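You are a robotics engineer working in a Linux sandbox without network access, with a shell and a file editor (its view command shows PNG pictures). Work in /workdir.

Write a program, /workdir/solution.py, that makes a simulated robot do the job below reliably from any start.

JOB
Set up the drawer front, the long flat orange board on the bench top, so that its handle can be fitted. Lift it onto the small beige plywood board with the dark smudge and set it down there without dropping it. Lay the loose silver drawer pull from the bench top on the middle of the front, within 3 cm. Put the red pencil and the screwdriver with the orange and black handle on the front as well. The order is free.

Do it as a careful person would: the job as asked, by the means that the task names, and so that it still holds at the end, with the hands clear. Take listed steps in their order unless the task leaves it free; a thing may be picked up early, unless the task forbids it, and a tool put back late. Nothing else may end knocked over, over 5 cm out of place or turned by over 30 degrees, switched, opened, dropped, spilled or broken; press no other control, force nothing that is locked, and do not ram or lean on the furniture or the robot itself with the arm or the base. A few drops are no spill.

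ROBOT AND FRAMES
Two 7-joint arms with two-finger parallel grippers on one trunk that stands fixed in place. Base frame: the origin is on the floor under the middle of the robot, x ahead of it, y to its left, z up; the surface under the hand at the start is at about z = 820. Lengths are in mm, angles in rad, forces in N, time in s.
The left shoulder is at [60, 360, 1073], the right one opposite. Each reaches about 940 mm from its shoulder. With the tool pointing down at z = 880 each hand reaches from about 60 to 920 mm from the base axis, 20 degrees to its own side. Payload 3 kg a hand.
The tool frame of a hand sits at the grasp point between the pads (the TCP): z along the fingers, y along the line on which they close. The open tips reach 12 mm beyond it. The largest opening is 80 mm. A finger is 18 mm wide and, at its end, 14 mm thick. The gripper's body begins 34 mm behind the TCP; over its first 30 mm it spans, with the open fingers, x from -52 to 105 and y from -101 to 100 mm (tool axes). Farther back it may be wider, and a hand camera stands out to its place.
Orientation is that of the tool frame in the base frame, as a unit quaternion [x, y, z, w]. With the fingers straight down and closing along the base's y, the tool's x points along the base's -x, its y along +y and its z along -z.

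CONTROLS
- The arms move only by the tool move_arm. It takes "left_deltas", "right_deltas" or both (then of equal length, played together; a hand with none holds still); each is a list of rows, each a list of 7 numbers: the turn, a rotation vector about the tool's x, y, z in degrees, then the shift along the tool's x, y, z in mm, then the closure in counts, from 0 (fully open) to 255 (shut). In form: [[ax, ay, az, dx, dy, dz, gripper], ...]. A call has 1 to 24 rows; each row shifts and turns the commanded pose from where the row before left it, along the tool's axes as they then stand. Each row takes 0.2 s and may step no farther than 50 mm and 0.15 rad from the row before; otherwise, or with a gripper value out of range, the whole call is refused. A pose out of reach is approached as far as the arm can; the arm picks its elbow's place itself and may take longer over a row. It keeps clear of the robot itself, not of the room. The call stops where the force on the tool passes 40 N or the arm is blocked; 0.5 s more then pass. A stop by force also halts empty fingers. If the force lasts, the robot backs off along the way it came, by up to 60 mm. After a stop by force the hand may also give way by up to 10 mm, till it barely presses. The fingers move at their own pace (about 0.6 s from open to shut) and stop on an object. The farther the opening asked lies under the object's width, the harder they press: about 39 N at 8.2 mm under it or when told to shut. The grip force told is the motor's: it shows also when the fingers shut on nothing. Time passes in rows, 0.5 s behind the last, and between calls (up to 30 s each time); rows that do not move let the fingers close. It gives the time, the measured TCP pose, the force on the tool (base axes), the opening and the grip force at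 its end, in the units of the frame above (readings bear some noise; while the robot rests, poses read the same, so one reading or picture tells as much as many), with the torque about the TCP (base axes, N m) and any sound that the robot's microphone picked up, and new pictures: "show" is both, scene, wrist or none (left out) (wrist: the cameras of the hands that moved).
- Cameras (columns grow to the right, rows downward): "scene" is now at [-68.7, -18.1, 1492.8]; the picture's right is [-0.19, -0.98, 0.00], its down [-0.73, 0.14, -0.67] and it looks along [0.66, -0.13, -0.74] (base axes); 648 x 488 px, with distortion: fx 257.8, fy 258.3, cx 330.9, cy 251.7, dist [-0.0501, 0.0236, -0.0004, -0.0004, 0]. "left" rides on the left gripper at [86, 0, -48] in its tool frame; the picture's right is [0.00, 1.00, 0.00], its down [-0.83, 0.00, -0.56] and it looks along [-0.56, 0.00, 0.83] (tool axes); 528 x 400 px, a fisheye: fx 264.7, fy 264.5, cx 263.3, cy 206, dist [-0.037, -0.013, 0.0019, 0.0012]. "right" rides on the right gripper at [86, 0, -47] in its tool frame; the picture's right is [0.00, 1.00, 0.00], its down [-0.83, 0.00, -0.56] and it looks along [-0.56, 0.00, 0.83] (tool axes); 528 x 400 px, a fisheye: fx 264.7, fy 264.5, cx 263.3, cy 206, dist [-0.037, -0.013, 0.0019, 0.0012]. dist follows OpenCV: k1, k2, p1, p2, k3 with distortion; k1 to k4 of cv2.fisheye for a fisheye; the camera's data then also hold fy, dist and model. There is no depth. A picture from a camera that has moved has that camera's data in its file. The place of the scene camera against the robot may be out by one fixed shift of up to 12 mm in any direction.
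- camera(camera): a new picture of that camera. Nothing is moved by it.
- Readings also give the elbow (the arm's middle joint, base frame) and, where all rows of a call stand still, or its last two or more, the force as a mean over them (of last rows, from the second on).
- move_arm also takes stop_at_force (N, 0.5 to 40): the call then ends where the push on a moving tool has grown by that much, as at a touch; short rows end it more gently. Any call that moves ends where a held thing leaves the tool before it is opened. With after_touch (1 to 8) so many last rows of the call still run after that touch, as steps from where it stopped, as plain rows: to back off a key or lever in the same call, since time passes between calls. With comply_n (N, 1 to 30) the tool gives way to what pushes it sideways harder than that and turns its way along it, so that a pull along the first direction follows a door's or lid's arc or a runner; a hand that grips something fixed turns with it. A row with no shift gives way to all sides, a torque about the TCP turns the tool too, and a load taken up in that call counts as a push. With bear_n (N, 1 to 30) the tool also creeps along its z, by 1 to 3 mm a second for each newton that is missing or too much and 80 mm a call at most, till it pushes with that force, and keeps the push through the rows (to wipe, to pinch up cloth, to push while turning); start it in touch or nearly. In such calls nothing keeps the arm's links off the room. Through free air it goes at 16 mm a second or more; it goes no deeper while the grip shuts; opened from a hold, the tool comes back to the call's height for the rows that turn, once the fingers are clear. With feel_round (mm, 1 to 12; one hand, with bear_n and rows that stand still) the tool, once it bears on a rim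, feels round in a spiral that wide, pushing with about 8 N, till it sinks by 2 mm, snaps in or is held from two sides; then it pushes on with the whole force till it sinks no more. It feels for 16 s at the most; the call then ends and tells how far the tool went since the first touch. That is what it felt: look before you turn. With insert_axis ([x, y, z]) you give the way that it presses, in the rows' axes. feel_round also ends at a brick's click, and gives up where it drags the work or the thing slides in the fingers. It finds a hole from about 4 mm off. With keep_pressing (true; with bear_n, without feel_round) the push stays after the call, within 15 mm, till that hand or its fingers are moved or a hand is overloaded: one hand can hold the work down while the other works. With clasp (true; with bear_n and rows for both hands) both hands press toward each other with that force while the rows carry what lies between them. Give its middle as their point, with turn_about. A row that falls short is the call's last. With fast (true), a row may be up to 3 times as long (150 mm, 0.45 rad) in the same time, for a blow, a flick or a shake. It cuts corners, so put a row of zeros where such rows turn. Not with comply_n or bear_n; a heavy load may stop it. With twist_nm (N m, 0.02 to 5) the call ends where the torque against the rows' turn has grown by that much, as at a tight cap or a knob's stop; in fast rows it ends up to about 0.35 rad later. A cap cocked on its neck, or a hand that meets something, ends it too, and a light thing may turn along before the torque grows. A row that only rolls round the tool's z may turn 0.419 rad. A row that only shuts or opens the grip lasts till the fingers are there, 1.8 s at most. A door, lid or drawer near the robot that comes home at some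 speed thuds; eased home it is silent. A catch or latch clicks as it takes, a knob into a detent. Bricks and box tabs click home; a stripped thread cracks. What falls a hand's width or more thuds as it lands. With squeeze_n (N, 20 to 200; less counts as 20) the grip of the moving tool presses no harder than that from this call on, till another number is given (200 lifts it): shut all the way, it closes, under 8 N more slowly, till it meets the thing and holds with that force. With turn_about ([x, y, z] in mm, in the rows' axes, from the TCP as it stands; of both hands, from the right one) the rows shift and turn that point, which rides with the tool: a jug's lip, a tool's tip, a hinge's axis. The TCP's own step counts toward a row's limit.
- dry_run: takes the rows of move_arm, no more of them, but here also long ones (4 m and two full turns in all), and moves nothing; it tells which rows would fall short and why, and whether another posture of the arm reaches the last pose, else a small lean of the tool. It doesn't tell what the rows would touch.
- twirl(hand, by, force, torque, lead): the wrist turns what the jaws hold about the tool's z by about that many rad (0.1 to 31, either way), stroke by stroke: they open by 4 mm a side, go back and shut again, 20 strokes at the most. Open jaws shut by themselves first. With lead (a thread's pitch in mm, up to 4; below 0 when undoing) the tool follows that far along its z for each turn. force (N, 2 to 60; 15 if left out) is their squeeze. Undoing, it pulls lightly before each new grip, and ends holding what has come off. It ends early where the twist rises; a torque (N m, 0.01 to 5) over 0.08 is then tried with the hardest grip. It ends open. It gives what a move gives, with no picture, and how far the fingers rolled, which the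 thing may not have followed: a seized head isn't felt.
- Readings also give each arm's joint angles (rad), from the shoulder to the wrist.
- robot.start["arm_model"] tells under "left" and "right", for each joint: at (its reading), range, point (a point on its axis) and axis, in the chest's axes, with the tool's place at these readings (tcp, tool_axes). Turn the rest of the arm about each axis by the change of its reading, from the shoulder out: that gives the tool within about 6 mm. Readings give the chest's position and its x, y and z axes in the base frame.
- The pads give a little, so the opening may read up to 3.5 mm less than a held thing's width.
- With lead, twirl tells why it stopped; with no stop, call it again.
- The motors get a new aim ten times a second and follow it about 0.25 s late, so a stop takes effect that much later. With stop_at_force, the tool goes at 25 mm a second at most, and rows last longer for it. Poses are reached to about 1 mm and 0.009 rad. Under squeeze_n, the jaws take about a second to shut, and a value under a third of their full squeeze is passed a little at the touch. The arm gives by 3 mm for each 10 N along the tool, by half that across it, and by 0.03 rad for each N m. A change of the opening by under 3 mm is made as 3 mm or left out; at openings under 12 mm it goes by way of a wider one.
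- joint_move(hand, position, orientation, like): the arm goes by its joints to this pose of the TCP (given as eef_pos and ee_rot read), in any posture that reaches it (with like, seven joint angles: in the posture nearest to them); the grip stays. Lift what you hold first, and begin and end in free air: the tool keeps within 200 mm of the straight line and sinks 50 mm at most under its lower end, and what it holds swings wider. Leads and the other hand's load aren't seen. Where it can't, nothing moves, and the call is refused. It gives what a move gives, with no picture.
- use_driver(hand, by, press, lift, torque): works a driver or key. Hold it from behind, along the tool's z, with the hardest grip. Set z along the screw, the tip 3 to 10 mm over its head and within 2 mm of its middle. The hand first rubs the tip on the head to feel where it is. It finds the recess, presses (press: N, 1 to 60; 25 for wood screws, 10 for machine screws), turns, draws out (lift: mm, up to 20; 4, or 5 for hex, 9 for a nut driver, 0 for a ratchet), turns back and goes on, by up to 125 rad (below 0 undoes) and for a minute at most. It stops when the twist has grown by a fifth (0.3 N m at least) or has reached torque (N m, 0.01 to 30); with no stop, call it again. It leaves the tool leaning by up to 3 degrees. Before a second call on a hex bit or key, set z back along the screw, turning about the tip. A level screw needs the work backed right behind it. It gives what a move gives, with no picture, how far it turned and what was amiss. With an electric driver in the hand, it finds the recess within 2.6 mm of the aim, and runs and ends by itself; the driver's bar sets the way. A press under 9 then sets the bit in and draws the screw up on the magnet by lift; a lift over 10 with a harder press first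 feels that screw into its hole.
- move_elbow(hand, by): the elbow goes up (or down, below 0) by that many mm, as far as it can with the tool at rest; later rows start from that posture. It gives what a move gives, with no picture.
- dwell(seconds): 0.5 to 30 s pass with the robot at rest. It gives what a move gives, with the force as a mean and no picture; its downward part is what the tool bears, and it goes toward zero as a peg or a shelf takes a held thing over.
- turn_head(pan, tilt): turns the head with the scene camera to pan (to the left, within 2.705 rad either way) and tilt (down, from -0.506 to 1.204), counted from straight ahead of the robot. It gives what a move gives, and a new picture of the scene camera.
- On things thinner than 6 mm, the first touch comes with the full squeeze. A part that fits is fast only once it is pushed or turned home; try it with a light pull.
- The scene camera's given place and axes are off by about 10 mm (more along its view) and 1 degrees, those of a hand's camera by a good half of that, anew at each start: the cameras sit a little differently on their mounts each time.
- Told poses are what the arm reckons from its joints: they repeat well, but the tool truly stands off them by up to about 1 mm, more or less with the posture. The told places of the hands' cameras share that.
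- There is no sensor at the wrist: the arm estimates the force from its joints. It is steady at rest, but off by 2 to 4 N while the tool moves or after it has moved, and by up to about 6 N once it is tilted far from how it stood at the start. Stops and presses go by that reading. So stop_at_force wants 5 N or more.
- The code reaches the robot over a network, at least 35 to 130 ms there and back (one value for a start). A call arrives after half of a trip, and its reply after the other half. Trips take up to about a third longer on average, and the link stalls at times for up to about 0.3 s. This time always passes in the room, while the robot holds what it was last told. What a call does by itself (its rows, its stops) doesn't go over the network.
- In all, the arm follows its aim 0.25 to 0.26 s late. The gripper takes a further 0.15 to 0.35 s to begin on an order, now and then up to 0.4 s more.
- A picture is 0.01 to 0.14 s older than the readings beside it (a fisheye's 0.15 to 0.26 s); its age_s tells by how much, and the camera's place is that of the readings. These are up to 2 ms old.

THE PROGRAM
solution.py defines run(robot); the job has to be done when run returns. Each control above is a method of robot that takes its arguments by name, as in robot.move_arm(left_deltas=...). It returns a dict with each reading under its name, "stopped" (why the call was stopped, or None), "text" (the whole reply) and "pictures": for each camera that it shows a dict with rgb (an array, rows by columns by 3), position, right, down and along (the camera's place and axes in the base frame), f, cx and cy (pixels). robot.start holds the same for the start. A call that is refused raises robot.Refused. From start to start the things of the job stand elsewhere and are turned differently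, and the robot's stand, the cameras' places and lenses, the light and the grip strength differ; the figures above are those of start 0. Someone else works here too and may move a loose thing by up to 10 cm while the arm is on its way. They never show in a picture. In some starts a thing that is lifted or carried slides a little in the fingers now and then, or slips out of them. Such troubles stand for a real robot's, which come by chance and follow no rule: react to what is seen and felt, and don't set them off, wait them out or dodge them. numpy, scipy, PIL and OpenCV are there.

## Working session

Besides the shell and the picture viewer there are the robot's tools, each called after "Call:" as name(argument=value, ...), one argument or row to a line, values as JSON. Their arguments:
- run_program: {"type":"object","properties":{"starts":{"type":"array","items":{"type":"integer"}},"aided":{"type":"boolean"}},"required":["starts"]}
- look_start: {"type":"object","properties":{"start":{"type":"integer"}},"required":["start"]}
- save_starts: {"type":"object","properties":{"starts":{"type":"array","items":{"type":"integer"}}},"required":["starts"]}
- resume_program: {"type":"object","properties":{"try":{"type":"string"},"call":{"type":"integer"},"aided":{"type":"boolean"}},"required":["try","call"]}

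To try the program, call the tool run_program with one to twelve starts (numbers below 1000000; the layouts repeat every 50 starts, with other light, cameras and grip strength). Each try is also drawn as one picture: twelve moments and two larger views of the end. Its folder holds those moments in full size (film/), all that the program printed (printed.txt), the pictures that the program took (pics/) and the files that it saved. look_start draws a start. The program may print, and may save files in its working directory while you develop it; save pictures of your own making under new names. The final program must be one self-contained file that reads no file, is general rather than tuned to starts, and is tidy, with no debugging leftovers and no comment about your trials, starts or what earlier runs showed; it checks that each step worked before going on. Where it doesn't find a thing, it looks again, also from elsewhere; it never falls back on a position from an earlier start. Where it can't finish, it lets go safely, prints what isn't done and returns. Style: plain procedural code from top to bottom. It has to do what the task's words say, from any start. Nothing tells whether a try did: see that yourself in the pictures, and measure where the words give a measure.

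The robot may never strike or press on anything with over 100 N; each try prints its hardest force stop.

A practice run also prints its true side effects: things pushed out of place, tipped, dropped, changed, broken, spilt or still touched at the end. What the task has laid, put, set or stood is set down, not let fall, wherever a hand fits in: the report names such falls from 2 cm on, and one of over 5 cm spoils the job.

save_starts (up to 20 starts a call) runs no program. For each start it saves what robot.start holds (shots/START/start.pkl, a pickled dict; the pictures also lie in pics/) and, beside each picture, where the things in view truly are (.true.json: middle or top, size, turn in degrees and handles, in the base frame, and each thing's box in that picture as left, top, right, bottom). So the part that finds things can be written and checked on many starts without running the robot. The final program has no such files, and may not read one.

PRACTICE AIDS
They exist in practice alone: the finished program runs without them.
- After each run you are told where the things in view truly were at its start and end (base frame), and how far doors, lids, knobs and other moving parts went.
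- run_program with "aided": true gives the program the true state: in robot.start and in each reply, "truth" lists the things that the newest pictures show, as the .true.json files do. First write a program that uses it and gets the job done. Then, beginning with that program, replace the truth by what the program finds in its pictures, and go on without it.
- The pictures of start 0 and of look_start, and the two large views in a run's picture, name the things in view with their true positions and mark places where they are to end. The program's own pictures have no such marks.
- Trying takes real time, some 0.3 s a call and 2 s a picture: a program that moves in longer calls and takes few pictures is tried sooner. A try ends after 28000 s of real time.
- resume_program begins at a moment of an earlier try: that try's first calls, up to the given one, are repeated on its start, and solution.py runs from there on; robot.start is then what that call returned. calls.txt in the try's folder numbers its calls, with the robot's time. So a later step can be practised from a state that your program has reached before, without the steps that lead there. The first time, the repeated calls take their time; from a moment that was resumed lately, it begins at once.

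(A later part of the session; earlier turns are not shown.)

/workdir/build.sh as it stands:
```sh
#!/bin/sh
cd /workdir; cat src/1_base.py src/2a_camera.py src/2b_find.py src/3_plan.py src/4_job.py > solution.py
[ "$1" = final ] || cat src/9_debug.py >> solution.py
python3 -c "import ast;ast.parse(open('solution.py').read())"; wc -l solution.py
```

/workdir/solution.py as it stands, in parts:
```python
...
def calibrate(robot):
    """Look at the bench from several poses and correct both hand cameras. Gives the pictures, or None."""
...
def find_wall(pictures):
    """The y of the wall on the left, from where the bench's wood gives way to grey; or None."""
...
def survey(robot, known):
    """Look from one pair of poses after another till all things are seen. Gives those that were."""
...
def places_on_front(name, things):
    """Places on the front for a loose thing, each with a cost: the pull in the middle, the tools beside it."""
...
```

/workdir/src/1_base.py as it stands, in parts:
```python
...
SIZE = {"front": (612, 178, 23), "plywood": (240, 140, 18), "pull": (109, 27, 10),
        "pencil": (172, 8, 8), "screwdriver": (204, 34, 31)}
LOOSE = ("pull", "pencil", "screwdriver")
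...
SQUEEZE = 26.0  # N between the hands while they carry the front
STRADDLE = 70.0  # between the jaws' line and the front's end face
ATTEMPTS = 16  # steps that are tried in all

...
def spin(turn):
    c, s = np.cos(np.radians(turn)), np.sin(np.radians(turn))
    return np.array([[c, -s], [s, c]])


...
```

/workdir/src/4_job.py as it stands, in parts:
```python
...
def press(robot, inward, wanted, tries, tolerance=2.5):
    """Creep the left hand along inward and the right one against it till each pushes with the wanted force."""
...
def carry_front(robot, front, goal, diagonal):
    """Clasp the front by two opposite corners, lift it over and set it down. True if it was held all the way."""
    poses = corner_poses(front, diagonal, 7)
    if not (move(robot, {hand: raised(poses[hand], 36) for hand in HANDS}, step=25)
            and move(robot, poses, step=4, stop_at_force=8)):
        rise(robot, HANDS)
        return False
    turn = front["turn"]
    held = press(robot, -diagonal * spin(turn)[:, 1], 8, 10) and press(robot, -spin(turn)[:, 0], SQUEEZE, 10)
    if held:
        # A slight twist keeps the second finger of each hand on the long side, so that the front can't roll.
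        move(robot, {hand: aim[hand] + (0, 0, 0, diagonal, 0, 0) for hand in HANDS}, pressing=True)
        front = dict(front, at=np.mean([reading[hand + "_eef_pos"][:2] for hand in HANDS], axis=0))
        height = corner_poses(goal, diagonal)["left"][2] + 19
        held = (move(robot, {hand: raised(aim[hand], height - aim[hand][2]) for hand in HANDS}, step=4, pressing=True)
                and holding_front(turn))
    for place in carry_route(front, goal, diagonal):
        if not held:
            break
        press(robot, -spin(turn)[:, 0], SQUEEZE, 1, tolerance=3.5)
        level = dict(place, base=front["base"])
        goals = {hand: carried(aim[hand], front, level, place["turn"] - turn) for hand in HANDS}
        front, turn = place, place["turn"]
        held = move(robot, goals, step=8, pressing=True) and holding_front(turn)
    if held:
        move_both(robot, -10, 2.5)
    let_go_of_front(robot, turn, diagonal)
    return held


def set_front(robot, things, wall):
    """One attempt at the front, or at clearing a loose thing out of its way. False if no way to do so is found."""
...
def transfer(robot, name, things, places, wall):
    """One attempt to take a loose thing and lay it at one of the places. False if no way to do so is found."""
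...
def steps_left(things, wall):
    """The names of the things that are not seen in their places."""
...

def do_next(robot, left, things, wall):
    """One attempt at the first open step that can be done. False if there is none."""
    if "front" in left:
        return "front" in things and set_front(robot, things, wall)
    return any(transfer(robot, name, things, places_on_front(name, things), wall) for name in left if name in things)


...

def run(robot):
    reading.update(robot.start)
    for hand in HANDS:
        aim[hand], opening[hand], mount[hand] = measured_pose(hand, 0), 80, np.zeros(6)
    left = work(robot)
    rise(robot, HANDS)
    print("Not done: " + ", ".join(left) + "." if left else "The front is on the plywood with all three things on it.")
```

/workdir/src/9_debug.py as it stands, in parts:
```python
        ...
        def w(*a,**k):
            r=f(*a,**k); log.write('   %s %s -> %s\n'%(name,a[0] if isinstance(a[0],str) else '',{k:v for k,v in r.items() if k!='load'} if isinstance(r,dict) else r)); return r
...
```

Call:
run_program(
  starts=[6,7,17,5,29,26],
  aided=true,
)

```text
start 6: the program ran to its end; ended at 1177 s after 492 calls; force stops 0; side effects: marked board was pushed out of place; picture: runs/020_start6/film.png
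truly, at the start (base frame, mm): taped drawer front middle [554.0, -352.0, 831.0], turned -96.0 degrees; plywood board middle [530.0, 150.0, 829.0], turned -90.0 degrees; drawer pull middle [751.0, -92.0, 825.0], turned -90.0 degrees; pencil middle [751.0, 283.0, 824.0], turned -29.0 degrees; cross screwdriver middle [765.0, 408.0, 835.0], turned 157.0 degrees
truly, at the end (base frame, mm): taped drawer front middle [580.0, 147.0, 849.0], turned -121.0 degrees; plywood board middle [537.0, 178.0, 829.0], turned -124.0 degrees; drawer pull middle [751.0, -92.0, 825.0], turned -90.0 degrees; pencil middle [751.0, 283.0, 824.0], turned -29.0 degrees; cross screwdriver middle [785.0, 402.0, 835.0], turned 159.0 degrees; first runner screw middle [795.0, -490.0, 847.0], slid to 0.0 (shut 0.0, open 12.0)
truly, parts that move: drill chuck turns from 0 (shut) to 360 (open) degrees: 0 at the start, 0 to 0 on the way, 0 at the end; second runner screw slides from 0 (shut) to 12 (open) mm: 0 at the start, 0 to 0 on the way, 0 at the end; third runner screw slides from 0 (shut) to 12 (open) mm: 0 at the start, 0 to 0 on the way, 0 at the end; first runner screw slides from 0 (shut) to 12 (open) mm: 0 at the start, 0 to 0 on the way, 0 at the end
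fake (85, 0)
The hold on the front failed; looking again.
The hold on the front failed; looking again.
The hold on the front failed; looking again.
The hold on the front failed; looking again.
The hold on the front failed; looking again.
The hold on the front failed; looking again.
The hold on the front failed; looking again.
The hold on the front failed; looking again.
The hold on the front failed; looking again.
The hold on the front failed; looking again.
The hold on the front failed; looking again.
The hold on the front failed; looking again.
The hold on the front failed; looking again.
The hold on the front failed; looking again.
The hold on the front failed; looking again.
Not done: front, pull, pencil, screwdriver.
max elbow y 398.1

start 7: the program ran to its end; ended at 922 s after 399 calls; force stops 0; side effects: none; picture: runs/020_start7/film.png
truly, at the start (base frame, mm): taped drawer front middle [420.0, -280.0, 831.0], turned -90.0 degrees; plywood board middle [498.0, 246.0, 829.0], turned 116.0 degrees; drawer pull middle [653.0, -70.0, 825.0], turned -90.0 degrees; pencil middle [661.0, 129.0, 824.0], turned -89.0 degrees; cross screwdriver middle [729.0, 331.0, 835.0], turned 45.0 degrees; first runner screw middle [695.0, -440.0, 847.0], slid to 0.0 (shut 0.0, open 12.0); drill chuck middle [1008.0, -172.0, 1021.0], turned to 0.0 degrees (shut 0.0, open 360.0); side panel middle [695.0, -550.0, 835.0], turned -90.0 degrees; second runner screw middle [695.0, -570.0, 847.0], slid to 0.0 (shut 0.0, open 12.0)
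truly, at the end (base frame, mm): taped drawer front middle [411.0, 228.0, 846.0], turned -59.0 degrees; plywood board middle [498.0, 246.0, 829.0], turned 116.0 degrees; drawer pull middle [653.0, -70.0, 825.0], turned -90.0 degrees; pencil middle [661.0, 129.0, 824.0], turned -89.0 degrees; cross screwdriver middle [729.0, 331.0, 835.0], turned 45.0 degrees; first runner screw middle [695.0, -440.0, 847.0], slid to 0.0 (shut 0.0, open 12.0)
truly, parts that move: first runner screw slides from 0 (shut) to 12 (open) mm: 0 at the start, 0 to 0 on the way, 0 at the end; drill chuck turns from 0 (shut) to 360 (open) degrees: 0 at the start, 0 to 0 on the way, 0 at the end; second runner screw slides from 0 (shut) to 12 (open) mm: 0 at the start, 0 to 0 on the way, 0 at the end; drill battery release button turns from 0 (shut) to 12 (open) degrees: -0 at the start, -0 to -0 on the way, -0 at the end; drill trigger slides from 0 (shut) to 8 (open) mm: -0 at the start, -0 to -0 on the way, -0 at the end; first nail slides from 0 (shut) to 14 (open) mm: 0 at the start, 0 to 0 on the way, 0 at the end; third runner screw slides from 0 (shut) to 12 (open) mm: 0 at the start, 0 to 0 on the way, 0 at the end; second nail slides from 0 (shut) to 14 (open) mm: 0 at the start, 0 to 0 on the way, 0 at the end
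fake (-85, -10)
The hold on the front failed; looking again.
The hold on the front failed; looking again.
The hold on the front failed; looking again.
The hold on the front failed; looking again.
The hold on the front failed; looking again.
The hold on the front failed; looking again.
The hold on the front failed; looking again.
The hold on the front failed; looking again.
The hold on the front failed; looking again.
The hold on the front failed; looking again.
The hold on the front failed; looking again.
What is left is not seen, or can't be reached safely.
Not done: front, pull, pencil, screwdriver.
max elbow y 396.0

start 17: the program ran to its end; ended at 265 s after 140 calls; force stops 0; side effects: none; picture: runs/020_start17/film.png
truly, at the start (base frame, mm): taped drawer front middle [470.0, -330.0, 831.0], turned -90.0 degrees; plywood board middle [532.0, 124.0, 829.0], turned -89.0 degrees; drawer pull middle [658.0, -187.0, 825.0], turned -90.0 degrees; pencil middle [700.0, 113.0, 824.0], turned 23.0 degrees; cross screwdriver middle [762.0, 337.0, 835.0], turned 69.0 degrees
truly, at the end (base frame, mm): taped drawer front middle [547.0, 168.0, 849.0], turned -106.0 degrees; plywood board middle [532.0, 124.0, 829.0], turned -89.0 degrees; drawer pull middle [550.0, 167.0, 866.0], turned -105.0 degrees; pencil middle [510.0, 49.0, 865.0], turned 29.0 degrees; cross screwdriver middle [596.0, 339.0, 876.0], turned 76.0 degrees; drill chuck middle [1058.0, -222.0, 1021.0], turned to 0.0 degrees (shut 0.0, open 360.0); screw tub middle [1110.0, 330.0, 865.0], turned -90.0 degrees
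truly, parts that move: drill chuck turns from 0 (shut) to 360 (open) degrees: 0 at the start, 0 to 0 on the way, 0 at the end; first runner screw slides from 0 (shut) to 12 (open) mm: 0 at the start, 0 to 0 on the way, 0 at the end; second runner screw slides from 0 (shut) to 12 (open) mm: 0 at the start, 0 to 0 on the way, 0 at the end; third runner screw slides from 0 (shut) to 12 (open) mm: 0 at the start, 0 to 0 on the way, 0 at the end; drill battery release button turns from 0 (shut) to 12 (open) degrees: -0 at the start, -0 to -0 on the way, -0 at the end
fake (55, 30)
The front is on the plywood with all three things on it.
max elbow y 390.2

start 5: the program ran to its end; ended at 1306 s after 515 calls; force stops 0; side effects: none; picture: runs/020_start5/film.png
truly, at the start (base frame, mm): taped drawer front middle [520.0, -330.0, 831.0], turned -90.0 degrees; plywood board middle [591.0, 170.0, 829.0], turned 3.0 degrees; drawer pull middle [795.0, 21.0, 825.0], turned -90.0 degrees; pencil middle [750.0, 200.0, 824.0], turned -90.0 degrees; cross screwdriver middle [787.0, 383.0, 835.0], turned 20.0 degrees
truly, at the end (base frame, mm): taped drawer front middle [577.0, 89.0, 849.0], turned -135.0 degrees; plywood board middle [591.0, 170.0, 829.0], turned 3.0 degrees; drawer pull middle [795.0, 21.0, 825.0], turned -90.0 degrees; pencil middle [750.0, 200.0, 824.0], turned -90.0 degrees; cross screwdriver middle [787.0, 383.0, 835.0], turned 20.0 degrees; first runner screw middle [795.0, -490.0, 847.0], slid to 0.0 (shut 0.0, open 12.0)
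truly, parts that move: first runner screw slides from 0 (shut) to 12 (open) mm: 0 at the start, 0 to 0 on the way, 0 at the end; drill chuck turns from 0 (shut) to 360 (open) degrees: 0 at the start, 0 to 0 on the way, 0 at the end; second runner screw slides from 0 (shut) to 12 (open) mm: 0 at the start, 0 to 0 on the way, 0 at the end; third runner screw slides from 0 (shut) to 12 (open) mm: 0 at the start, 0 to 0 on the way, 0 at the end; drill battery release button turns from 0 (shut) to 12 (open) degrees: -0 at the start, -0 to -0 on the way, -0 at the end
fake (0, -85)
The hold on the front failed; looking again.
The hold on the front failed; looking again.
The hold on the front failed; looking again.
The hold on the front failed; looking again.
The hold on the front failed; looking again.
The hold on the front failed; looking again.
The hold on the front failed; looking again.
The hold on the front failed; looking again.
The hold on the front failed; looking again.
The hold on the front failed; looking again.
The hold on the front failed; looking again.
The hold on the front failed; looking again.
The hold on the front failed; looking again.
The hold on the front failed; looking again.
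The hold on the front failed; looking again.
Not done: front, pull, pencil, screwdriver.
max elbow y 381.1

start 29: the program ran to its end; ended at 260 s after 137 calls; force stops 0; side effects: none; picture: runs/020_start29/film.png
truly, at the start (base frame, mm): taped drawer front middle [470.0, -280.0, 831.0], turned -90.0 degrees; plywood board middle [478.0, 219.0, 829.0], turned 87.0 degrees; drawer pull middle [645.0, 62.0, 825.0], turned -90.0 degrees; pencil middle [705.0, 306.0, 824.0], turned -12.0 degrees; cross screwdriver middle [738.0, 453.0, 835.0], turned -19.0 degrees
truly, at the end (base frame, mm): taped drawer front middle [502.0, 135.0, 849.0], turned -90.0 degrees; plywood board middle [478.0, 219.0, 829.0], turned 87.0 degrees; drawer pull middle [505.0, 136.0, 866.0], turned -89.0 degrees; pencil middle [508.0, -36.0, 865.0], turned -89.0 degrees; cross screwdriver middle [501.0, 312.0, 876.0], turned 60.0 degrees; drill chuck middle [1058.0, -172.0, 1021.0], turned to 0.0 degrees (shut 0.0, open 360.0); first runner screw middle [745.0, -440.0, 847.0], slid to 0.0 (shut 0.0, open 12.0); screw tub middle [1110.0, 380.0, 865.0], turned -90.0 degrees
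truly, parts that move: first runner screw slides from 0 (shut) to 12 (open) mm: 0 at the start, 0 to 0 on the way, 0 at the end; drill chuck turns from 0 (shut) to 360 (open) degrees: 0 at the start, 0 to 0 on the way, 0 at the end; first nail slides from 0 (shut) to 14 (open) mm: 0 at the start, 0 to 0 on the way, 0 at the end; second runner screw slides from 0 (shut) to 12 (open) mm: 0 at the start, 0 to 0 on the way, 0 at the end; third runner screw slides from 0 (shut) to 12 (open) mm: 0 at the start, 0 to 0 on the way, 0 at the end
fake (20, -85)
The front is on the plywood with all three things on it.
max elbow y 387.0

start 26: the program ran to its end; ended at 786 s after 401 calls; force stops 0; side effects: none; picture: runs/020_start26/film.png
truly, at the start (base frame, mm): taped drawer front middle [470.0, -330.0, 831.0], turned -90.0 degrees; plywood board middle [480.0, 150.0, 829.0], turned -90.0 degrees; drawer pull middle [653.0, 32.0, 825.0], turned -90.0 degrees; pencil middle [692.0, 217.0, 824.0], turned 137.0 degrees; cross screwdriver middle [790.0, 399.0, 835.0], turned 12.0 degrees
truly, at the end (base frame, mm): taped drawer front middle [558.0, 174.0, 849.0], turned -36.0 degrees; plywood board middle [480.0, 150.0, 829.0], turned -90.0 degrees; drawer pull middle [826.0, 107.0, 825.0], turned -36.0 degrees; pencil middle [692.0, 217.0, 824.0], turned 137.0 degrees; cross screwdriver middle [790.0, 399.0, 835.0], turned 12.0 degrees; side panel middle [745.0, -600.0, 835.0], turned -90.0 degrees
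truly, parts that move: drill chuck turns from 0 (shut) to 360 (open) degrees: 0 at the start, 0 to 0 on the way, 0 at the end; first runner screw slides from 0 (shut) to 12 (open) mm: 0 at the start, 0 to 0 on the way, 0 at the end; second runner screw slides from 0 (shut) to 12 (open) mm: 0 at the start, 0 to 0 on the way, 0 at the end; spare battery release button turns from 0 (shut) to 12 (open) degrees: -0 at the start, -0 to -0 on the way, -0 at the end; drill battery release button turns from 0 (shut) to 12 (open) degrees: -0 at the start, -0 to -0 on the way, -0 at the end; drill trigger slides from 0 (shut) to 8 (open) mm: -0 at the start, -0 to -0 on the way, -0 at the end; third runner screw slides from 0 (shut) to 12 (open) mm: 0 at the start, 0 to 0 on the way, 0 at the end
fake (82, 20)
fake (82, 20)
The hold on the front failed; looking again.
The hold on the front failed; looking again.
The hold on the front failed; looking again.
The hold on the front failed; looking again.
The hold on the front failed; looking again.
The hold on the front failed; looking again.
The hold on the front failed; looking again.
The hold on the front failed; looking again.
The hold on the front failed; looking again.
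The hold on the front failed; looking again.
The hold on the front failed; looking again.
The hold on the front failed; looking again.
The hold on the front failed; looking again.
Not done: front, pull, pencil, screwdriver.
max elbow y 395.0
```

```bash
cd /workdir && f(){ grep -v " cam \|FIND\|straighten\|look_from" runs/$1/log.txt | awk -v n=$2 '/find_boards/{f++} f==n' | sed -E 's/ w[0-9.]+ q\[[^]]*\] ely-?[0-9]+//g; s/do_next.set_front.//; s/np.float64//g; s/array//g; s/(\.[0-9]{2})[0-9]+/\1/g' | cut -c1-250 | head -$3; }; f 020_start5 2 22; f 020_start6 2 22; echo; f 020_start6 1 80 | tail -14; grep -h "find_boards\|steps_left\|plan_front" runs/020_start17/log.txt runs/020_start29/log.txt | sed -E 's/np.float64//g; s/array//g; s/(\.[0-9]{1})[0-9]+/\1/g' | cut -c1-170 | awk 'NR<8 || (NR>13&&NR<21)'
```

```text
   find_boards  -> {'front': {'at': ([590.5,  83.5]), 'turn': (94.47), 'base': (837.06), 'slope': ([ 0.1, -0. ])}, 'plywood': {'at': ([590. , 170.5]), 'turn': (3.59), 'base': 820.0, 'cover': {'at': ([590.3,  84.1]), 'turn': (94.42), 'base': (836.28),
   steps_left  -> ['front', 'pull', 'pencil', 'screwdriver']
   plan_front  -> (1, {'at': ([590. , 170.5]), 'turn': (94.0), 'base': 838.0}, [])
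   AGAIN front ok 0.61 shift 1.8 0.4 err [-0.7 -2. ] 0.9
   AGAIN plywood ok 0.74 shift 1.8 0.4 err [-1.6  2.2] 1.0
65 115.9 set_front/f9/carry_front l [478.5 354.9 903.4 -15.7  -0.3   0.3] F[0.6 0.7 1.5] | r [ 701.1 -187.7  871.7  -15.5    0.1   -0.1] F[ 0.  -2.5  2.4] 
66 118.2 set_front/f9/carry_front l [478.7 354.8 867.1 -15.7  -0.3   0.3] F[1.5 0.3 0.7] | r [ 701.4 -187.9  834.5  -15.5    0.1   -0. ] F[-0.1 -1.8  0.8] 
67 119.2 f9/carry_front/press l [480.5 354.9 866.8 -15.7  -0.2   0.3] F[0.1 1.8 1.1] | r [ 699.7 -187.6  834.9  -15.5    0.1   -0.1] F[-0.7 -1.   0. ] 
68 120.2 f9/carry_front/press l [483.1 355.5 867.  -15.7  -0.2   0.3] F[1.6 0.4 0.8] | r [ 697.  -188.5  834.8  -15.5    0.1   -0.1] F[-0.7 -1.6  0.6] 
69 121.1 f9/carry_front/press l [485.5 355.2 867.2 -15.7  -0.2   0.3] F[-0.6  0.3 -0.1] | r [ 695.1 -188.3  835.2  -15.5    0.1   -0.1] F[-2.5 -2.1  0.4] 
70 122.1 f9/carry_front/press l [487.3 355.8 867.1 -15.7  -0.2   0.3] F[-0.2  0.6  0.4] | r [ 691.9 -188.1  834.9  -15.5    0.1   -0.1] F[-1.6 -2.8  1.4] 
71 123.1 f9/carry_front/press l [489.4 355.7 867.  -15.7  -0.2   0.3] F[-0.9  0.7  1. ] | r [ 689.5 -189.   834.7  -15.5    0.1   -0. ] F[-1.7 -2.   1.6] 
72 124.0 f9/carry_front/press l [491.1 355.5 867.2 -15.7  -0.2   0.3] F[-0.9  0.1  0.4] | r [ 686.9 -188.6  834.8  -15.5    0.1   -0. ] F[-0.6 -3.6  1. ] 
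73 125.0 f9/carry_front/press l [493.6 356.4 867.  -15.7  -0.2   0.3] F[-1.1 -0.4 -0.7] | r [ 684.3 -189.   835.   -15.5    0.1   -0. ] F[-0.9 -2.6 -0.8] 
74 125.9 f9/carry_front/press l [495.5 356.2 867.1 -15.7  -0.2   0.3] F[-1.  -0.5  0.6] | r [ 681.3 -189.4  835.   -15.5    0.1   -0. ] F[-0.1 -3.2 -0.3] 
75 126.9 f9/carry_front/press l [497.  356.1 867.4 -15.7  -0.2   0.3] F[-0.5  0.6  0.8] | r [ 679.3 -189.9  834.8  -15.5    0.1   -0.1] F[-0.5 -0.5 -0.5] 
76 127.9 f9/carry_front/press l [499.1 355.7 867.1 -15.7  -0.2   0.3] F[-1.1  0.4  1.1] | r [ 677.  -189.7  835.1  -15.5    0.1   -0. ] F[-1.  -0.5  0.6] 
77 129.4 f9/carry_front/let_go_of_front l [492.9 361.4 867.1 -15.7  -0.2   0.3] F[ 1.2  0.6 -0.2] | r [ 682.2 -196.1  833.8  -15.5    0.1   -0. ] F[-1.5 -0.2  1.4] 
78 131.0 carry_front/let_go_of_front/rise l [492.5 361.8 934.5 -15.7  -0.2   0.3] F[ 1.4  0.1 -1.3] | r [ 682.1 -195.7  934.2  -15.4    0.1   -0.1] F[ 0.2 -1.6 -1.5] 
   TRUTH front [589.  83. 848. -90.   3.]
   find_boards  -> {'front': {'at': ([583.9, 148.5]), 'turn': (94.19), 'base': (838.0), 'slope': ([-0.,  0.])}, 'plywood': {'at': ([528.5, 150.3]), 'turn': (90.16), 'base': 820.0, 'cover': {'at': ([583.7, 148.4]), 'turn': (94.21), 'base': (839.14), '
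   plan_front  -> (1, {'at': ([528.5, 150.3]), 'turn': (90.0), 'base': 838.0}, [])
   steps_left  -> ['front', 'pull', 'pencil', 'screwdriver']
   plan_front  -> (1, {'at': ([528.5, 150.3]), 'turn': (90.0), 'base': 838.0}, [])
   AGAIN front ok 0.69 shift 0.9 0.2 err [-0.2  0.4] 0.4
   AGAIN plywood ok 0.66 shift 1.9 0.0 err [-2.2 -1.4] 0.2
67 125.8 set_front/f9/carry_front l [472.2 419.9 889.2 -15.7   0.    0.2] F[-0.5  0.2  0.8] | r [ 693.5 -122.2  888.3  -15.7   -0.1    0.2] F[ 0.2  1.  -2.3] 
68 128.3 set_front/f9/carry_front l [472.4 419.8 853.5 -15.7   0.    0.2] F[1.3 1.  3.2] | r [ 693.9 -122.4  852.2  -15.7    0.     0.2] F[-0.8 -0.4 -0.7] 
69 129.3 f9/carry_front/press l [475.4 419.5 853.4 -15.7   0.    0.2] F[-0.9 -1.6  2.3] | r [ 691.6 -122.2  852.2  -15.7    0.     0.2] F[-0.7 -1.5 -1.2] 
70 130.4 f9/carry_front/press l [476.6 420.9 853.4 -15.7   0.    0.2] F[0.  0.5 1.4] | r [ 689.4 -121.9  852.1  -15.7    0.     0.2] F[-0.6 -1.  -1.2] 
71 131.4 f9/carry_front/press l [478.8 420.6 853.4 -15.7   0.    0.2] F[-1.6  0.7  0.5] | r [ 686.8 -122.2  851.8  -15.7    0.     0.2] F[ 0.9 -1.1 -0.9] 
72 132.4 f9/carry_front/press l [480.1 420.8 853.7 -15.9   0.    0.2] F[-2.7  0.6  1. ] | r [ 685.8 -123.1  851.8  -15.9    0.     0.2] F[ 2.7 -1.7 -0.6] 
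73 133.3 f9/carry_front/press l [482.1 420.7 853.8 -15.9   0.1   0.2] F[-3.8  0.   2.2] | r [ 683.7 -123.3  851.9  -16.     0.     0.2] F[ 2.7 -1.4 -1. ] 
74 134.1 f9/carry_front/press l [483.  421.2 853.6 -15.7   0.    0.2] F[-1.2 -0.4  0.5] | r [ 682.1 -123.2  851.7  -16.     0.     0.2] F[ 4.1 -1.5 -0.9] 
75 135.3 f9/carry_front/press l [484.4 421.1 853.7 -15.9   0.1   0.2] F[-3.8  1.9  1.9] | r [ 681.2 -123.1  851.8  -15.9    0.     0.2] F[ 2.8 -0.9 -1. ] 
76 136.1 f9/carry_front/press l [486.3 421.1 853.8 -15.9   0.    0.2] F[-3.3  1.9  1.5] | r [ 679.9 -123.2  851.8  -15.9    0.     0.2] F[ 3.2 -1.  -0.8] 
77 137.0 f9/carry_front/press l [487.7 420.9 853.5 -15.9   0.    0.2] F[-2.1  1.4  1.7] | r [ 678.7 -123.1  852.   -15.9    0.     0.2] F[ 3.1 -0.8 -1. ] 
78 138.0 f9/carry_front/press l [488.9 421.  853.6 -15.9   0.    0.2] F[-2.3  0.9  2.2] | r [ 677.6 -123.3  852.   -15.9    0.     0.2] F[ 3.7 -1.6 -1.4] 
79 139.7 f9/carry_front/let_go_of_front l [482.3 426.7 854.2 -15.7   0.    0.1] F[1.  0.4 0.4] | r [ 683.6 -128.2  851.4  -15.7    0.     0.3] F[-0.7 -0.8 -2. ] 
80 141.3 carry_front/let_go_of_front/rise l [482.4 427.2 936.4 -15.7   0.    0.1] F[ 0.8  0.9 -1. ] | r [ 683.4 -128.   933.5  -15.7    0.     0.3] F[ 0.  -1.2 -1.7] 
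   TRUTH front [583. 148. 849. -88.   0.]
   TRUTH plywood [530. 152. 829. -92.   0.]

45 78.1 set_front/f9/carry_front l [486.4 219.  867.3 -18.6   0.1   0.9] F[-7.5 23.4 -3.4] | r [ 654.7 -323.3  869.   -19.3    0.2   -0.2] F[  6.9 -26.6  -6.9] 
46 80.1 set_front/f9/carry_front l [485.2 267.7 867.3 -17.6   0.2   0.8] F[-8.5 24.1 -5. ] | r [ 662.3 -271.9  868.6  -18.4    0.3   -0.2] F[  5.9 -26.   -5.7] 
47 82.2 set_front/f9/carry_front l [483.4 315.6 867.9 -16.6  -0.    0.6] F[-8.2 26.1 -4.3] | r [ 669.5 -220.8  867.9  -17.5    0.1   -0.2] F[  8.6 -26.6  -7.2] 
48 84.2 set_front/f9/carry_front l [482.  364.5 868.1 -15.5   0.2   0.7] F[-9.2 24.4 -5.6] | r [ 677.9 -168.1  868.5  -16.4    0.4   -0.2] F[  7.5 -25.7  -8.4] 
49 86.3 set_front/f9/carry_front l [480.7 412.5 868.3 -14.6   0.3   0.7] F[-10.3  23.   -4.9] | r [ 685.  -116.8  868.2  -15.5    0.4    0.1] F[  8.2 -25.4  -8.2] 
50 87.7 f9/carry_front/move_both l [480.3 412.8 858.4 -14.6   0.2   0.8] F[-9.9 24.1 -5.4] | r [ 684.8 -116.5  857.7  -15.5    0.4    0.1] F[  8.6 -24.4  -6.9] 
51 88.8 carry_front/let_go_of_front/move_both l [480.3 412.5 857.1 -14.6   0.1   0.7] F[-9.7 24.4 -3.4] | r [ 685.1 -116.8  856.1  -15.4    0.2    0.1] F[  9.9 -23.6  -7.2] 
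52 89.8 carry_front/let_go_of_front/move_both l [480.4 412.7 855.8 -14.6   0.1   0.7] F[-8.6 22.5 -4. ] | r [ 685.3 -116.6  854.8  -15.4    0.2    0.1] F[  7.9 -23.6  -5.7] 
53 90.8 carry_front/let_go_of_front/move_both l [480.  412.  854.5 -14.5   0.1   0.7] F[-8.5 24.5 -3.5] | r [ 685.4 -116.9  853.5  -15.4    0.2   -0. ] F[  8.8 -23.4  -5.7] 
54 91.9 carry_front/let_go_of_front/move_both l [480.6 412.6 854.  -14.5   0.1   0.6] F[-8.2 23.1 -2. ] | r [ 685.6 -116.7  853.7  -15.4    0.2   -0. ] F[  7.6 -23.6  -2.9] 
55 92.9 carry_front/let_go_of_front/move_both l [480.6 412.6 853.7 -14.5   0.1   0.5] F[-9.2 22.4  0.7] | r [ 685.9 -116.5  853.9  -15.4    0.1   -0.1] F[  6.2 -24.2   0.6] 
56 95.8 f9/carry_front/let_go_of_front l [474.3 419.  853.9 -14.4   0.2   0.3] F[ 1.1 -0.3  1.5] | r [ 691.6 -121.3  853.2  -15.2    0.2    0.1] F[-0.9  0.8 -0.7] 
57 97.4 carry_front/let_go_of_front/rise l [473.8 418.5 935.9 -14.4   0.1   0.6] F[1.  0.7 0.8] | r [ 691.5 -121.2  933.6  -15.2    0.2    0.1] F[-1.  -0.5 -1.8] 
   TRUTH front [583. 149. 849. -86.   0.]
   find_boards  -> {'front': {'at': ([ 470.2, -329. ]), 'turn': (90.3), 'base': (820.0), 'slope': ([-0., -0.])}, 'plywood': {'at': ([533.2, 123.7]), 'turn': (90.5), 'base
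   steps_left  -> ['front', 'pull', 'pencil', 'screwdriver']
   plan_front  -> (1, {'at': ([548.2, 169.7]), 'turn': (74.0), 'base': 838.0}, [])
   find_boards  -> {'front': {'at': ([549.4, 168.3]), 'turn': (74.4), 'base': (838.0), 'slope': ([-0., -0.])}, 'plywood': {'at': ([588.2, 153.7]), 'turn': (90.5), 'base':
   plan_front  -> (1, {'at': ([548.2, 169.7]), 'turn': (74.0), 'base': 838.0}, [])
   steps_left  -> ['pull', 'pencil', 'screwdriver']
   find_boards  -> {'front': {'at': ([549.4, 168.8]), 'turn': (74.4), 'base': (838.0), 'slope': ([-0., -0.])}, 'plywood': {'at': ([588.2, 153.7]), 'turn': (90.5), 'base':
   steps_left  -> ['front', 'pull', 'pencil', 'screwdriver']
   plan_front  -> (1, {'at': ([499.7, 134.9]), 'turn': (90.0), 'base': 838.0}, [])
   find_boards  -> {'front': {'at': ([504.4, 135.7]), 'turn': (90.7), 'base': (838.0), 'slope': ([-0., -0.])}, 'plywood': {'at': ([499.7, 134.9]), 'turn': (87.4), 'base':
   steps_left  -> ['pull', 'pencil', 'screwdriver']
   find_boards  -> {'front': {'at': ([504.4, 136.3]), 'turn': (90.7), 'base': (838.0), 'slope': ([ 0., -0.])}, 'plywood': {'at': ([499.7, 134.9]), 'turn': (87.4), 'base':
   steps_left  -> ['pencil', 'screwdriver']
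   find_boards  -> {'front': {'at': ([504.5, 136.1]), 'turn': (90.7), 'base': (838.0), 'slope': ([-0., -0.])}, 'plywood': {'at': ([499.7, 134.9]), 'turn': (87.4), 'base':
```

```bash
cd /workdir && python3 - <<'E'
p='src/4_job.py'; s=open(p).read()
old='''    held = press(robot, -diagonal * spin(turn)[:, 1], 8, 10) and press(robot, -spin(turn)[:, 0], SQUEEZE, 10)
'''
assert old in s
s=s.replace(old,'''    # The long sides are only felt for, since a front that lies on the plywood swivels away from that push.
    press(robot, -diagonal * spin(turn)[:, 1], 8, 7)
    held = press(robot, -spin(turn)[:, 0], SQUEEZE, 10)
''')
old=s[s.index('def do_next'):s.index('def run(')]
new='''def do_next(robot, left, things, wall, attempts):
    """One attempt at the first open step that can be done. False if there is none."""
    for name in ["front"] if "front" in left else left:
        if name in things and attempts[name] < ATTEMPTS:
            if (set_front(robot, things, wall) if name == "front"
                    else transfer(robot, name, things, places_on_front(name, things), wall)):
                attempts[name] += 1
                return True
    return False


def work(robot):
    """Look, do the next open step, and look again, until all is seen in place. Gives what is left to do."""
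    pictures = calibrate(robot)
    wall = pictures and find_wall(pictures)
    if wall is None:
        print("The bench top and its left end were not made out.")
        return ["front", *LOOSE]
    known, attempts, idle = {}, dict.fromkeys(SIZE, 0), 0
    while idle < 2:
        things = survey(robot, known)
        known.update(things)
        left = steps_left(things, wall)
        if not left:
            return left
        idle = 0 if do_next(robot, left, things, wall, attempts) else idle + 1
    print("What is left is not seen, can't be reached safely, or has failed too often.")
    return left


'''
s=s.replace(old,new)
open(p,'w').write(s)
p='src/1_base.py'; s=open(p).read()
s=s.replace("ATTEMPTS = 16  # steps that are tried in all","ATTEMPTS = 7  # at each of the four steps")
open(p,'w').write(s)
E
./build.sh; echo "FAKE={(530.0, 150.0): (85, 0), (498.0, 246.0): (-85, -10), (591.0, 170.0): (0, -85), (480.0, 150.0): (82, 20)}" > v/fake.txt; cat v/fake.txt >> solution.py
```

```text
1079 solution.py
```

Call:
run_program(
  starts=[6,7,5,26],
  aided=true,
)

```text
start 6: the program ran to its end; ended at 422 s after 216 calls; force stops 0; side effects: marked board was pushed out of place; picture: runs/021_start6/film.png
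truly, at the start (base frame, mm): taped drawer front middle [554.0, -352.0, 831.0], turned -96.0 degrees; plywood board middle [530.0, 150.0, 829.0], turned -90.0 degrees; drawer pull middle [751.0, -92.0, 825.0], turned -90.0 degrees; pencil middle [751.0, 283.0, 824.0], turned -29.0 degrees; cross screwdriver middle [765.0, 408.0, 835.0], turned 157.0 degrees
truly, at the end (base frame, mm): taped drawer front middle [474.0, 155.0, 849.0], turned -90.0 degrees; drawer pull middle [474.0, 154.0, 866.0], turned -89.0 degrees; pencil middle [475.0, -17.0, 865.0], turned -90.0 degrees; cross screwdriver middle [474.0, 334.0, 876.0], turned 90.0 degrees
truly, parts that move: drill chuck turns from 0 (shut) to 360 (open) degrees: 0 at the start, 0 to 0 on the way, 0 at the end; second runner screw slides from 0 (shut) to 12 (open) mm: 0 at the start, 0 to 0 on the way, 0 at the end; third runner screw slides from 0 (shut) to 12 (open) mm: 0 at the start, 0 to 0 on the way, 0 at the end; first runner screw slides from 0 (shut) to 12 (open) mm: 0 at the start, 0 to 0 on the way, 0 at the end; drill battery release button turns from 0 (shut) to 12 (open) degrees: -0 at the start, -0 to -0 on the way, -0 at the end
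fake (85, 0)
The front is on the plywood with all three things on it.
max elbow y 401.0

start 7: the program ran to its end; ended at 360 s after 181 calls; force stops 0; side effects: none; picture: runs/021_start7/film.png
truly, at the start (base frame, mm): taped drawer front middle [420.0, -280.0, 831.0], turned -90.0 degrees; plywood board middle [498.0, 246.0, 829.0], turned 116.0 degrees; drawer pull middle [653.0, -70.0, 825.0], turned -90.0 degrees; pencil middle [661.0, 129.0, 824.0], turned -89.0 degrees; cross screwdriver middle [729.0, 331.0, 835.0], turned 45.0 degrees; first runner screw middle [695.0, -440.0, 847.0], slid to 0.0 (shut 0.0, open 12.0); drill chuck middle [1008.0, -172.0, 1021.0], turned to 0.0 degrees (shut 0.0, open 360.0); side panel middle [695.0, -550.0, 835.0], turned -90.0 degrees; second runner screw middle [695.0, -570.0, 847.0], slid to 0.0 (shut 0.0, open 12.0)
truly, at the end (base frame, mm): taped drawer front middle [498.0, 246.0, 849.0], turned -89.0 degrees; plywood board middle [499.0, 246.0, 829.0], turned 116.0 degrees; drawer pull middle [501.0, 249.0, 866.0], turned -88.0 degrees; pencil middle [503.0, 73.0, 865.0], turned -89.0 degrees; cross screwdriver middle [494.0, 422.0, 876.0], turned 60.0 degrees; drill chuck middle [1008.0, -172.0, 1021.0], turned to 0.0 degrees (shut 0.0, open 360.0); drill trigger middle [1079.0, -178.0, 970.0], slid to -0.0 (shut 0.0, open 8.0); screw tub middle [1060.0, 380.0, 865.0], turned -90.0 degrees; first runner screw middle [695.0, -440.0, 847.0], slid to 0.0 (shut 0.0, open 12.0); drill battery release button middle [1047.0, -175.0, 845.0], turned to -0.0 degrees (shut 0.0, open 12.0); cordless drill middle [1102.0, -180.0, 958.0], turned 175.0 degrees
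truly, parts that move: first runner screw slides from 0 (shut) to 12 (open) mm: 0 at the start, 0 to 0 on the way, 0 at the end; drill chuck turns from 0 (shut) to 360 (open) degrees: 0 at the start, 0 to 0 on the way, 0 at the end; second runner screw slides from 0 (shut) to 12 (open) mm: 0 at the start, 0 to 0 on the way, 0 at the end; drill battery release button turns from 0 (shut) to 12 (open) degrees: -0 at the start, -0 to -0 on the way, -0 at the end; drill trigger slides from 0 (shut) to 8 (open) mm: -0 at the start, -0 to -0 on the way, -0 at the end; first nail slides from 0 (shut) to 14 (open) mm: 0 at the start, 0 to 0 on the way, 0 at the end; third runner screw slides from 0 (shut) to 12 (open) mm: 0 at the start, 0 to 0 on the way, 0 at the end
fake (-85, -10)
The front is on the plywood with all three things on it.
max elbow y 403.0

start 5: the program ran to its end; ended at 354 s after 190 calls; force stops 0; side effects: none; picture: runs/021_start5/film.png
truly, at the start (base frame, mm): taped drawer front middle [520.0, -330.0, 831.0], turned -90.0 degrees; plywood board middle [591.0, 170.0, 829.0], turned 3.0 degrees; drawer pull middle [795.0, 21.0, 825.0], turned -90.0 degrees; pencil middle [750.0, 200.0, 824.0], turned -90.0 degrees; cross screwdriver middle [787.0, 383.0, 835.0], turned 20.0 degrees
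truly, at the end (base frame, mm): taped drawer front middle [590.0, 170.0, 849.0], turned -87.0 degrees; plywood board middle [591.0, 170.0, 829.0], turned 3.0 degrees; drawer pull middle [593.0, 171.0, 866.0], turned -84.0 degrees; pencil middle [597.0, -2.0, 865.0], turned -87.0 degrees; cross screwdriver middle [580.0, 345.0, 876.0], turned 61.0 degrees; drill chuck middle [1108.0, -222.0, 1021.0], turned to 0.0 degrees (shut 0.0, open 360.0)
truly, parts that move: first runner screw slides from 0 (shut) to 12 (open) mm: 0 at the start, 0 to 0 on the way, 0 at the end; drill chuck turns from 0 (shut) to 360 (open) degrees: 0 at the start, 0 to 0 on the way, 0 at the end; second runner screw slides from 0 (shut) to 12 (open) mm: 0 at the start, 0 to 0 on the way, 0 at the end; third runner screw slides from 0 (shut) to 12 (open) mm: 0 at the start, 0 to 0 on the way, 0 at the end; drill battery release button turns from 0 (shut) to 12 (open) degrees: -0 at the start, -0 to -0 on the way, -0 at the end
fake (0, -85)
The screwdriver is not where it was seen; looking again.
The front is on the plywood with all three things on it.
max elbow y 380.1

start 26: the program ran to its end; ended at 398 s after 205 calls; force stops 0; side effects: none; picture: runs/021_start26/film.png
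truly, at the start (base frame, mm): taped drawer front middle [470.0, -330.0, 831.0], turned -90.0 degrees; plywood board middle [480.0, 150.0, 829.0], turned -90.0 degrees; drawer pull middle [653.0, 32.0, 825.0], turned -90.0 degrees; pencil middle [692.0, 217.0, 824.0], turned 137.0 degrees; cross screwdriver middle [790.0, 399.0, 835.0], turned 12.0 degrees
truly, at the end (base frame, mm): taped drawer front middle [476.0, 152.0, 849.0], turned -89.0 degrees; drawer pull middle [477.0, 154.0, 866.0], turned -88.0 degrees; pencil middle [480.0, -30.0, 865.0], turned 91.0 degrees; cross screwdriver middle [472.0, 329.0, 876.0], turned 60.0 degrees; drill chuck middle [1058.0, -222.0, 1021.0], turned to 0.0 degrees (shut 0.0, open 360.0); screw tub middle [1110.0, 330.0, 865.0], turned -90.0 degrees
truly, parts that move: drill chuck turns from 0 (shut) to 360 (open) degrees: 0 at the start, 0 to 0 on the way, 0 at the end; first runner screw slides from 0 (shut) to 12 (open) mm: 0 at the start, 0 to 0 on the way, 0 at the end; second runner screw slides from 0 (shut) to 12 (open) mm: 0 at the start, 0 to 0 on the way, 0 at the end; spare battery release button turns from 0 (shut) to 12 (open) degrees: -0 at the start, -0 to -0 on the way, -0 at the end; drill battery release button turns from 0 (shut) to 12 (open) degrees: -0 at the start, -0 to -0 on the way, -0 at the end; drill trigger slides from 0 (shut) to 8 (open) mm: -0 at the start, -0 to -0 on the way, -0 at the end
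fake (82, 20)
fake (82, 20)
The front is on the plywood with all three things on it.
max elbow y 380.1
```

```bash
cd /workdir && cat > seg.sh <<'E'
#!/bin/sh
grep -v " cam \|FIND\|straighten\|look_from" runs/$1/log.txt | awk -v n=$2 '/find_boards/{f++} f==n' | sed -E 's/ w[0-9.]+ q\[[^]]*\] ely-?[0-9]+//g; s/do_next.set_front.//; s/np.float64//g; s/array//g; s/(\.[0-9]{2})[0-9]+/\1/g; s/ [a-z_0-9]+\/[a-z_0-9]+\// /; s/  +/ /g' | cut -c1-170
E
chmod +x seg.sh; ./seg.sh 021_start6 1 | tail -4; ./seg.sh 021_start6 2; ./seg.sh 021_start6 3 | grep -v "press\|move_both"
```

```text
55 94.5 move_both l [480.2 411.7 853. -14.4 -0.1 0.4] F[-10.3 23.6 1.8] | r [ 685.6 -117.4 854. -15.3 0.1 -0.1] F[ 7.2 -26.7 0.9] 
56 97.4 let_go_of_front l [472.6 418.3 853.5 -14.2 0. 0.3] F[ 0.7 -1.1 1.6] | r [ 690.5 -123.2 853.3 -15.1 0.1 0.1] F[-0.2 -1.3 -1.2] 
57 99.0 rise l [473.7 418.1 935.4 -14.2 0. 0.3] F[-0.5 0.7 0.2] | r [ 690.8 -123.5 933.5 -15.1 0.1 0.1] F[ 0.5 -0.7 -1.2] 
 TRUTH front [583. 147. 849. -86. 0.]
 find_boards -> {'front': {'at': ([583.6, 147.5]), 'turn': (94.10), 'base': (838.0), 'slope': ([-0., -0.])}, 'plywood': {'at': ([528.6, 150. ]), 'turn': (89.81), 'base': 
 plan_front -> (1, {'at': ([528.6, 150. ]), 'turn': (90.0), 'base': 838.0}, [])
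 steps_left -> ['front', 'pull', 'pencil', 'screwdriver']
 plan_front -> (1, {'at': ([528.6, 150. ]), 'turn': (90.0), 'base': 838.0}, [])
 AGAIN front ok 0.69 shift 0.7 0.2 err [-0.8 0.1] 0.3
 AGAIN plywood ok 0.68 shift 0.8 0.2 err [-0.7 -1.8] 0.1
67 130.3 carry_front l [472.7 419.1 889.3 -15.6 -0. -0.1] F[0.5 0.7 2. ] | r [ 692.9 -124.5 887.9 -15.9 -0.1 0.1] F[-1.2 -0.7 -0.8] 
68 132.8 carry_front l [472.1 418.9 852.7 -15.6 -0. 0. ] F[0.3 0.9 2.2] | r [ 692.8 -124.3 851.9 -15.9 -0. 0. ] F[-0.3 -0.6 -0.7] 
69 133.8 press l [474.4 419.8 852.7 -15.6 -0. 0. ] F[-1. 1.5 1.7] | r [ 690.6 -124.1 852.2 -15.9 -0. 0. ] F[ 0.9 -0.8 -0.5] 
70 134.8 press l [476.4 419.5 853. -15.6 -0. 0. ] F[-0.7 0.1 1.4] | r [ 689.2 -124.2 851.9 -15.9 -0. 0. ] F[ 1.3 0.6 -0.5] 
71 135.9 press l [478.3 419.5 852.8 -15.6 -0. -0.1] F[-0.1 1.1 0.7] | r [ 687.1 -124.8 851.9 -15.9 -0. 0. ] F[-0.2 -0.7 -1.7] 
72 136.9 press l [480.2 420.2 853.2 -15.7 -0. 0. ] F[-0.5 1.3 -0.1] | r [ 685.3 -124.9 851.6 -15.9 -0. 0. ] F[ 1.3 -1.3 -1.8] 
73 138.0 press l [482.6 420.4 853.4 -15.7 -0. 0. ] F[-2.6 -0.8 2.8] | r [ 683.1 -124.9 851.7 -16. -0. 0. ] F[ 2.2 -2.3 -2.2] 
74 139.0 press l [483.7 420.5 852.6 -15.7 0.1 -0. ] F[-2. -0.3 2.5] | r [ 681.4 -124.9 851.3 -15.9 0. 0.1] F[ 2.5 -2.1 -2.6] 
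75 140.1 press l [485.2 420.3 852.7 -15.7 -0. 0. ] F[-2.9 0. 1.7] | r [ 679.8 -125.6 851.8 -15.9 -0. 0. ] F[ 1.4 -2.6 -2.1] 
76 141.3 press l [485.8 416.7 852.8 -15.6 -0. -0.1] F[-0.5 2.3 0.1] | r [ 679.5 -122. 851.3 -15.9 0. 0.1] F[-0.7 -3.3 -0.9] 
77 142.6 press l [486.1 413.9 852.8 -15.6 -0. 0. ] F[-0.6 1.6 1.8] | r [ 679.2 -120. 851.3 -15.9 -0. 0. ] F[ 2.5 -4.9 -1.9] 
78 143.8 press l [485.8 413.6 852.8 -15.5 -0. 0. ] F[-2.2 12.7 1.6] | r [ 679.8 -119.7 851.2 -15.7 0.1 -0. ] F[ 2.8 -12.7 -2.7] 
79 145.1 press l [485.4 413.1 852.8 -15.2 0. 0.1] F[-4.9 21.9 1.9] | r [ 681.4 -119.5 851.3 -15.6 0.1 -0. ] F[ 6. -17.7 -3.1] 
80 146.1 press l [485.3 413.1 852.8 -15.2 0. 0.1] F[-4.2 22.9 1.6] | r [ 681.5 -119.4 851.3 -15.6 0.2 -0. ] F[ 6.4 -21.3 -3. ] 
81 146.9 press l [485.2 413. 852.8 -15.2 0. 0.1] F[-7. 26. 2.6] | r [ 681.8 -119.4 851.3 -15.6 0.2 -0. ] F[ 6.5 -23.2 -3. ] 
82 147.8 carry_front l [484.6 412.4 852.7 -14.8 0. 0.2] F[-9.4 26.4 3.2] | r [ 682.7 -119.2 851.2 -15.4 0.2 -0.3] F[ 8.9 -22. -4.7] 
83 149.5 carry_front l [483.9 411.6 867.9 -14.8 -0.1 0.5] F[-7.5 22.1 -8.5] | r [ 682.1 -120.2 866.5 -15.4 0.3 -0.2] F[ 7.6 -21.5 -8.9] 
84 150.3 press l [483.5 411.2 867.8 -14.7 -0.1 0.5] F[-7.6 24.5 -7.5] | r [ 682.4 -120.2 866.4 -15.3 0.3 -0.2] F[ 8.1 -23.4 -8.9] 
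85 151.9 carry_front l [465.3 415.8 867.9 -16.7 0.1 0.6] F[-7.9 25.4 -5. ] | r [ 645.4 -122.1 866.4 -17.2 0.1 -0.2] F[ 10. -26.2 -10.5] 
86 153.6 carry_front l [447.9 420.5 868.3 -18.6 0.3 0.5] F[-6.2 27.4 -8.1] | r [ 608.8 -123.5 866.3 -19.5 0.4 0.1] F[ 8.8 -27. -8.6] 
87 155.1 move_both l [448.4 420.4 858.2 -18.6 0.4 0.5] F[-8.2 28.1 -5. ] | r [ 608.6 -123.5 857. -19.3 0.4 0.1] F[ 9. -28.4 -7.7] 
88 156.1 move_both l [447.9 420.5 857.2 -18.6 0.3 0.6] F[-8. 28.3 -6.1] | r [ 608.9 -123.4 855.5 -19.2 0.2 0.1] F[ 9.4 -28.6 -6.8] 
89 157.1 move_both l [448.3 420.5 855.1 -18.8 0.3 0.6] F[-8.5 26.9 -6.4] | r [ 608.8 -123.4 853.6 -19.3 0.2 0.1] F[ 9. -28.1 -5.8] 
90 158.2 move_both l [448.1 420.7 853.3 -18.6 0.5 0.6] F[-8.2 27.7 -5. ] | r [ 608.6 -123.4 851.8 -19.5 0.4 0.2] F[ 8.8 -27.8 -6.1] 
91 159.3 move_both l [447.8 420.6 853. -18.5 0.2 0.4] F[-8.4 27.8 -0.3] | r [ 608.7 -123.4 851.3 -19.3 0.2 -0.2] F[ 7.5 -28.8 -1.2] 
92 160.3 move_both l [447.9 420.6 853.1 -18.5 0.2 0.4] F[-7.1 30. 0.6] | r [ 609.2 -123.4 851.2 -19.3 0.2 -0.2] F[ 8.4 -29. -1.2] 
93 163.3 let_go_of_front l [441.8 426.6 852.7 -18.5 0.3 0.6] F[ 1.9 -0.8 0. ] | r [ 614.9 -130.3 850.3 -19. 0.2 -0. ] F[ 0.6 0.6 -0.1] 
94 165.0 rise l [441.8 426.4 935. -18.5 0.3 0.5] F[ 0.6 0.3 -0.4] | r [ 614.6 -130.3 933.9 -19. 0.2 -0. ] F[ 0. 0. -2.4] 
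 TRUTH front [529. 149. 849. -91. 0.]
 TRUTH plywood [476. 156. 829. -95. 0.]
 find_boards -> {'front': {'at': ([530.2, 149. ]), 'turn': (89.15), 'base': (838.0), 'slope': ([0., 0.])}, 'plywood': {'at': ([474.7, 156.2]), 'turn': (85.51), 'base': 82
 plan_front -> (-1, {'at': ([474.7, 156.2]), 'turn': (90.0), 'base': 838.0}, [])
 steps_left -> ['front', 'pull', 'pencil', 'screwdriver']
 plan_front -> (-1, {'at': ([474.7, 156.2]), 'turn': (90.0), 'base': 838.0}, [])
 AGAIN front ok 0.64 shift 2.4 0.3 err [-1.6 -0.6] 0.4
 AGAIN plywood ok 0.76 shift 2.6 0.2 err [ 2.2 -2.7] 0.7
104 196.1 carry_front l [625.1 426.1 888.7 19.2 -0.1 0.3] F[ 0. -0.8 1.4] | r [ 433.3 -129.6 888.3 19.3 -0. 0.1] F[-0.1 -2. 0.6] 
105 198.6 carry_front l [624.8 427.1 852.2 19.2 0. 0.5] F[-0.2 1.4 2.2] | r [ 433.8 -129.3 852.2 19.3 -0. 0.1] F[0.9 0.8 0.4] 
119 213.6 carry_front l [614.1 419.7 852.5 18.9 -0.2 -0.2] F[ 8.4 23.8 -1.7] | r [ 444.1 -121.6 852.2 18.5 0.1 0.7] F[ -8.2 -26. 4.9] 
120 215.3 carry_front l [613.5 420.1 869.2 18.8 -0.3 -0.1] F[ 8.3 22.6 -8.4] | r [ 442.5 -121.1 866.8 18.4 -0.1 1. ] F[ -7.7 -23.9 -8.1] 
121 217.5 carry_front l [555.8 427.5 870.2 19.5 -0.1 -0.2] F[ 9.6 23.7 -5.4] | r [ 392.2 -115.8 866.7 19. 0.1 1.1] F[ -7.6 -24.8 -6.6] 
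128 227.0 let_go_of_front l [560.8 433.6 852.8 19.5 -0. 0. ] F[-0.7 0.2 1. ] | r [ 384.8 -123.2 851.7 18.9 -0.1 0.8] F[-1.4 1. -1.1] 
129 228.7 rise l [560.7 433.1 933.9 19.5 -0. 0. ] F[0.2 0.4 0.1] | r [ 384.5 -124. 934.7 19. -0.1 0.8] F[-0.3 0.1 -1.2] 
 TRUTH front [474. 155. 849. -90. 0.]
```

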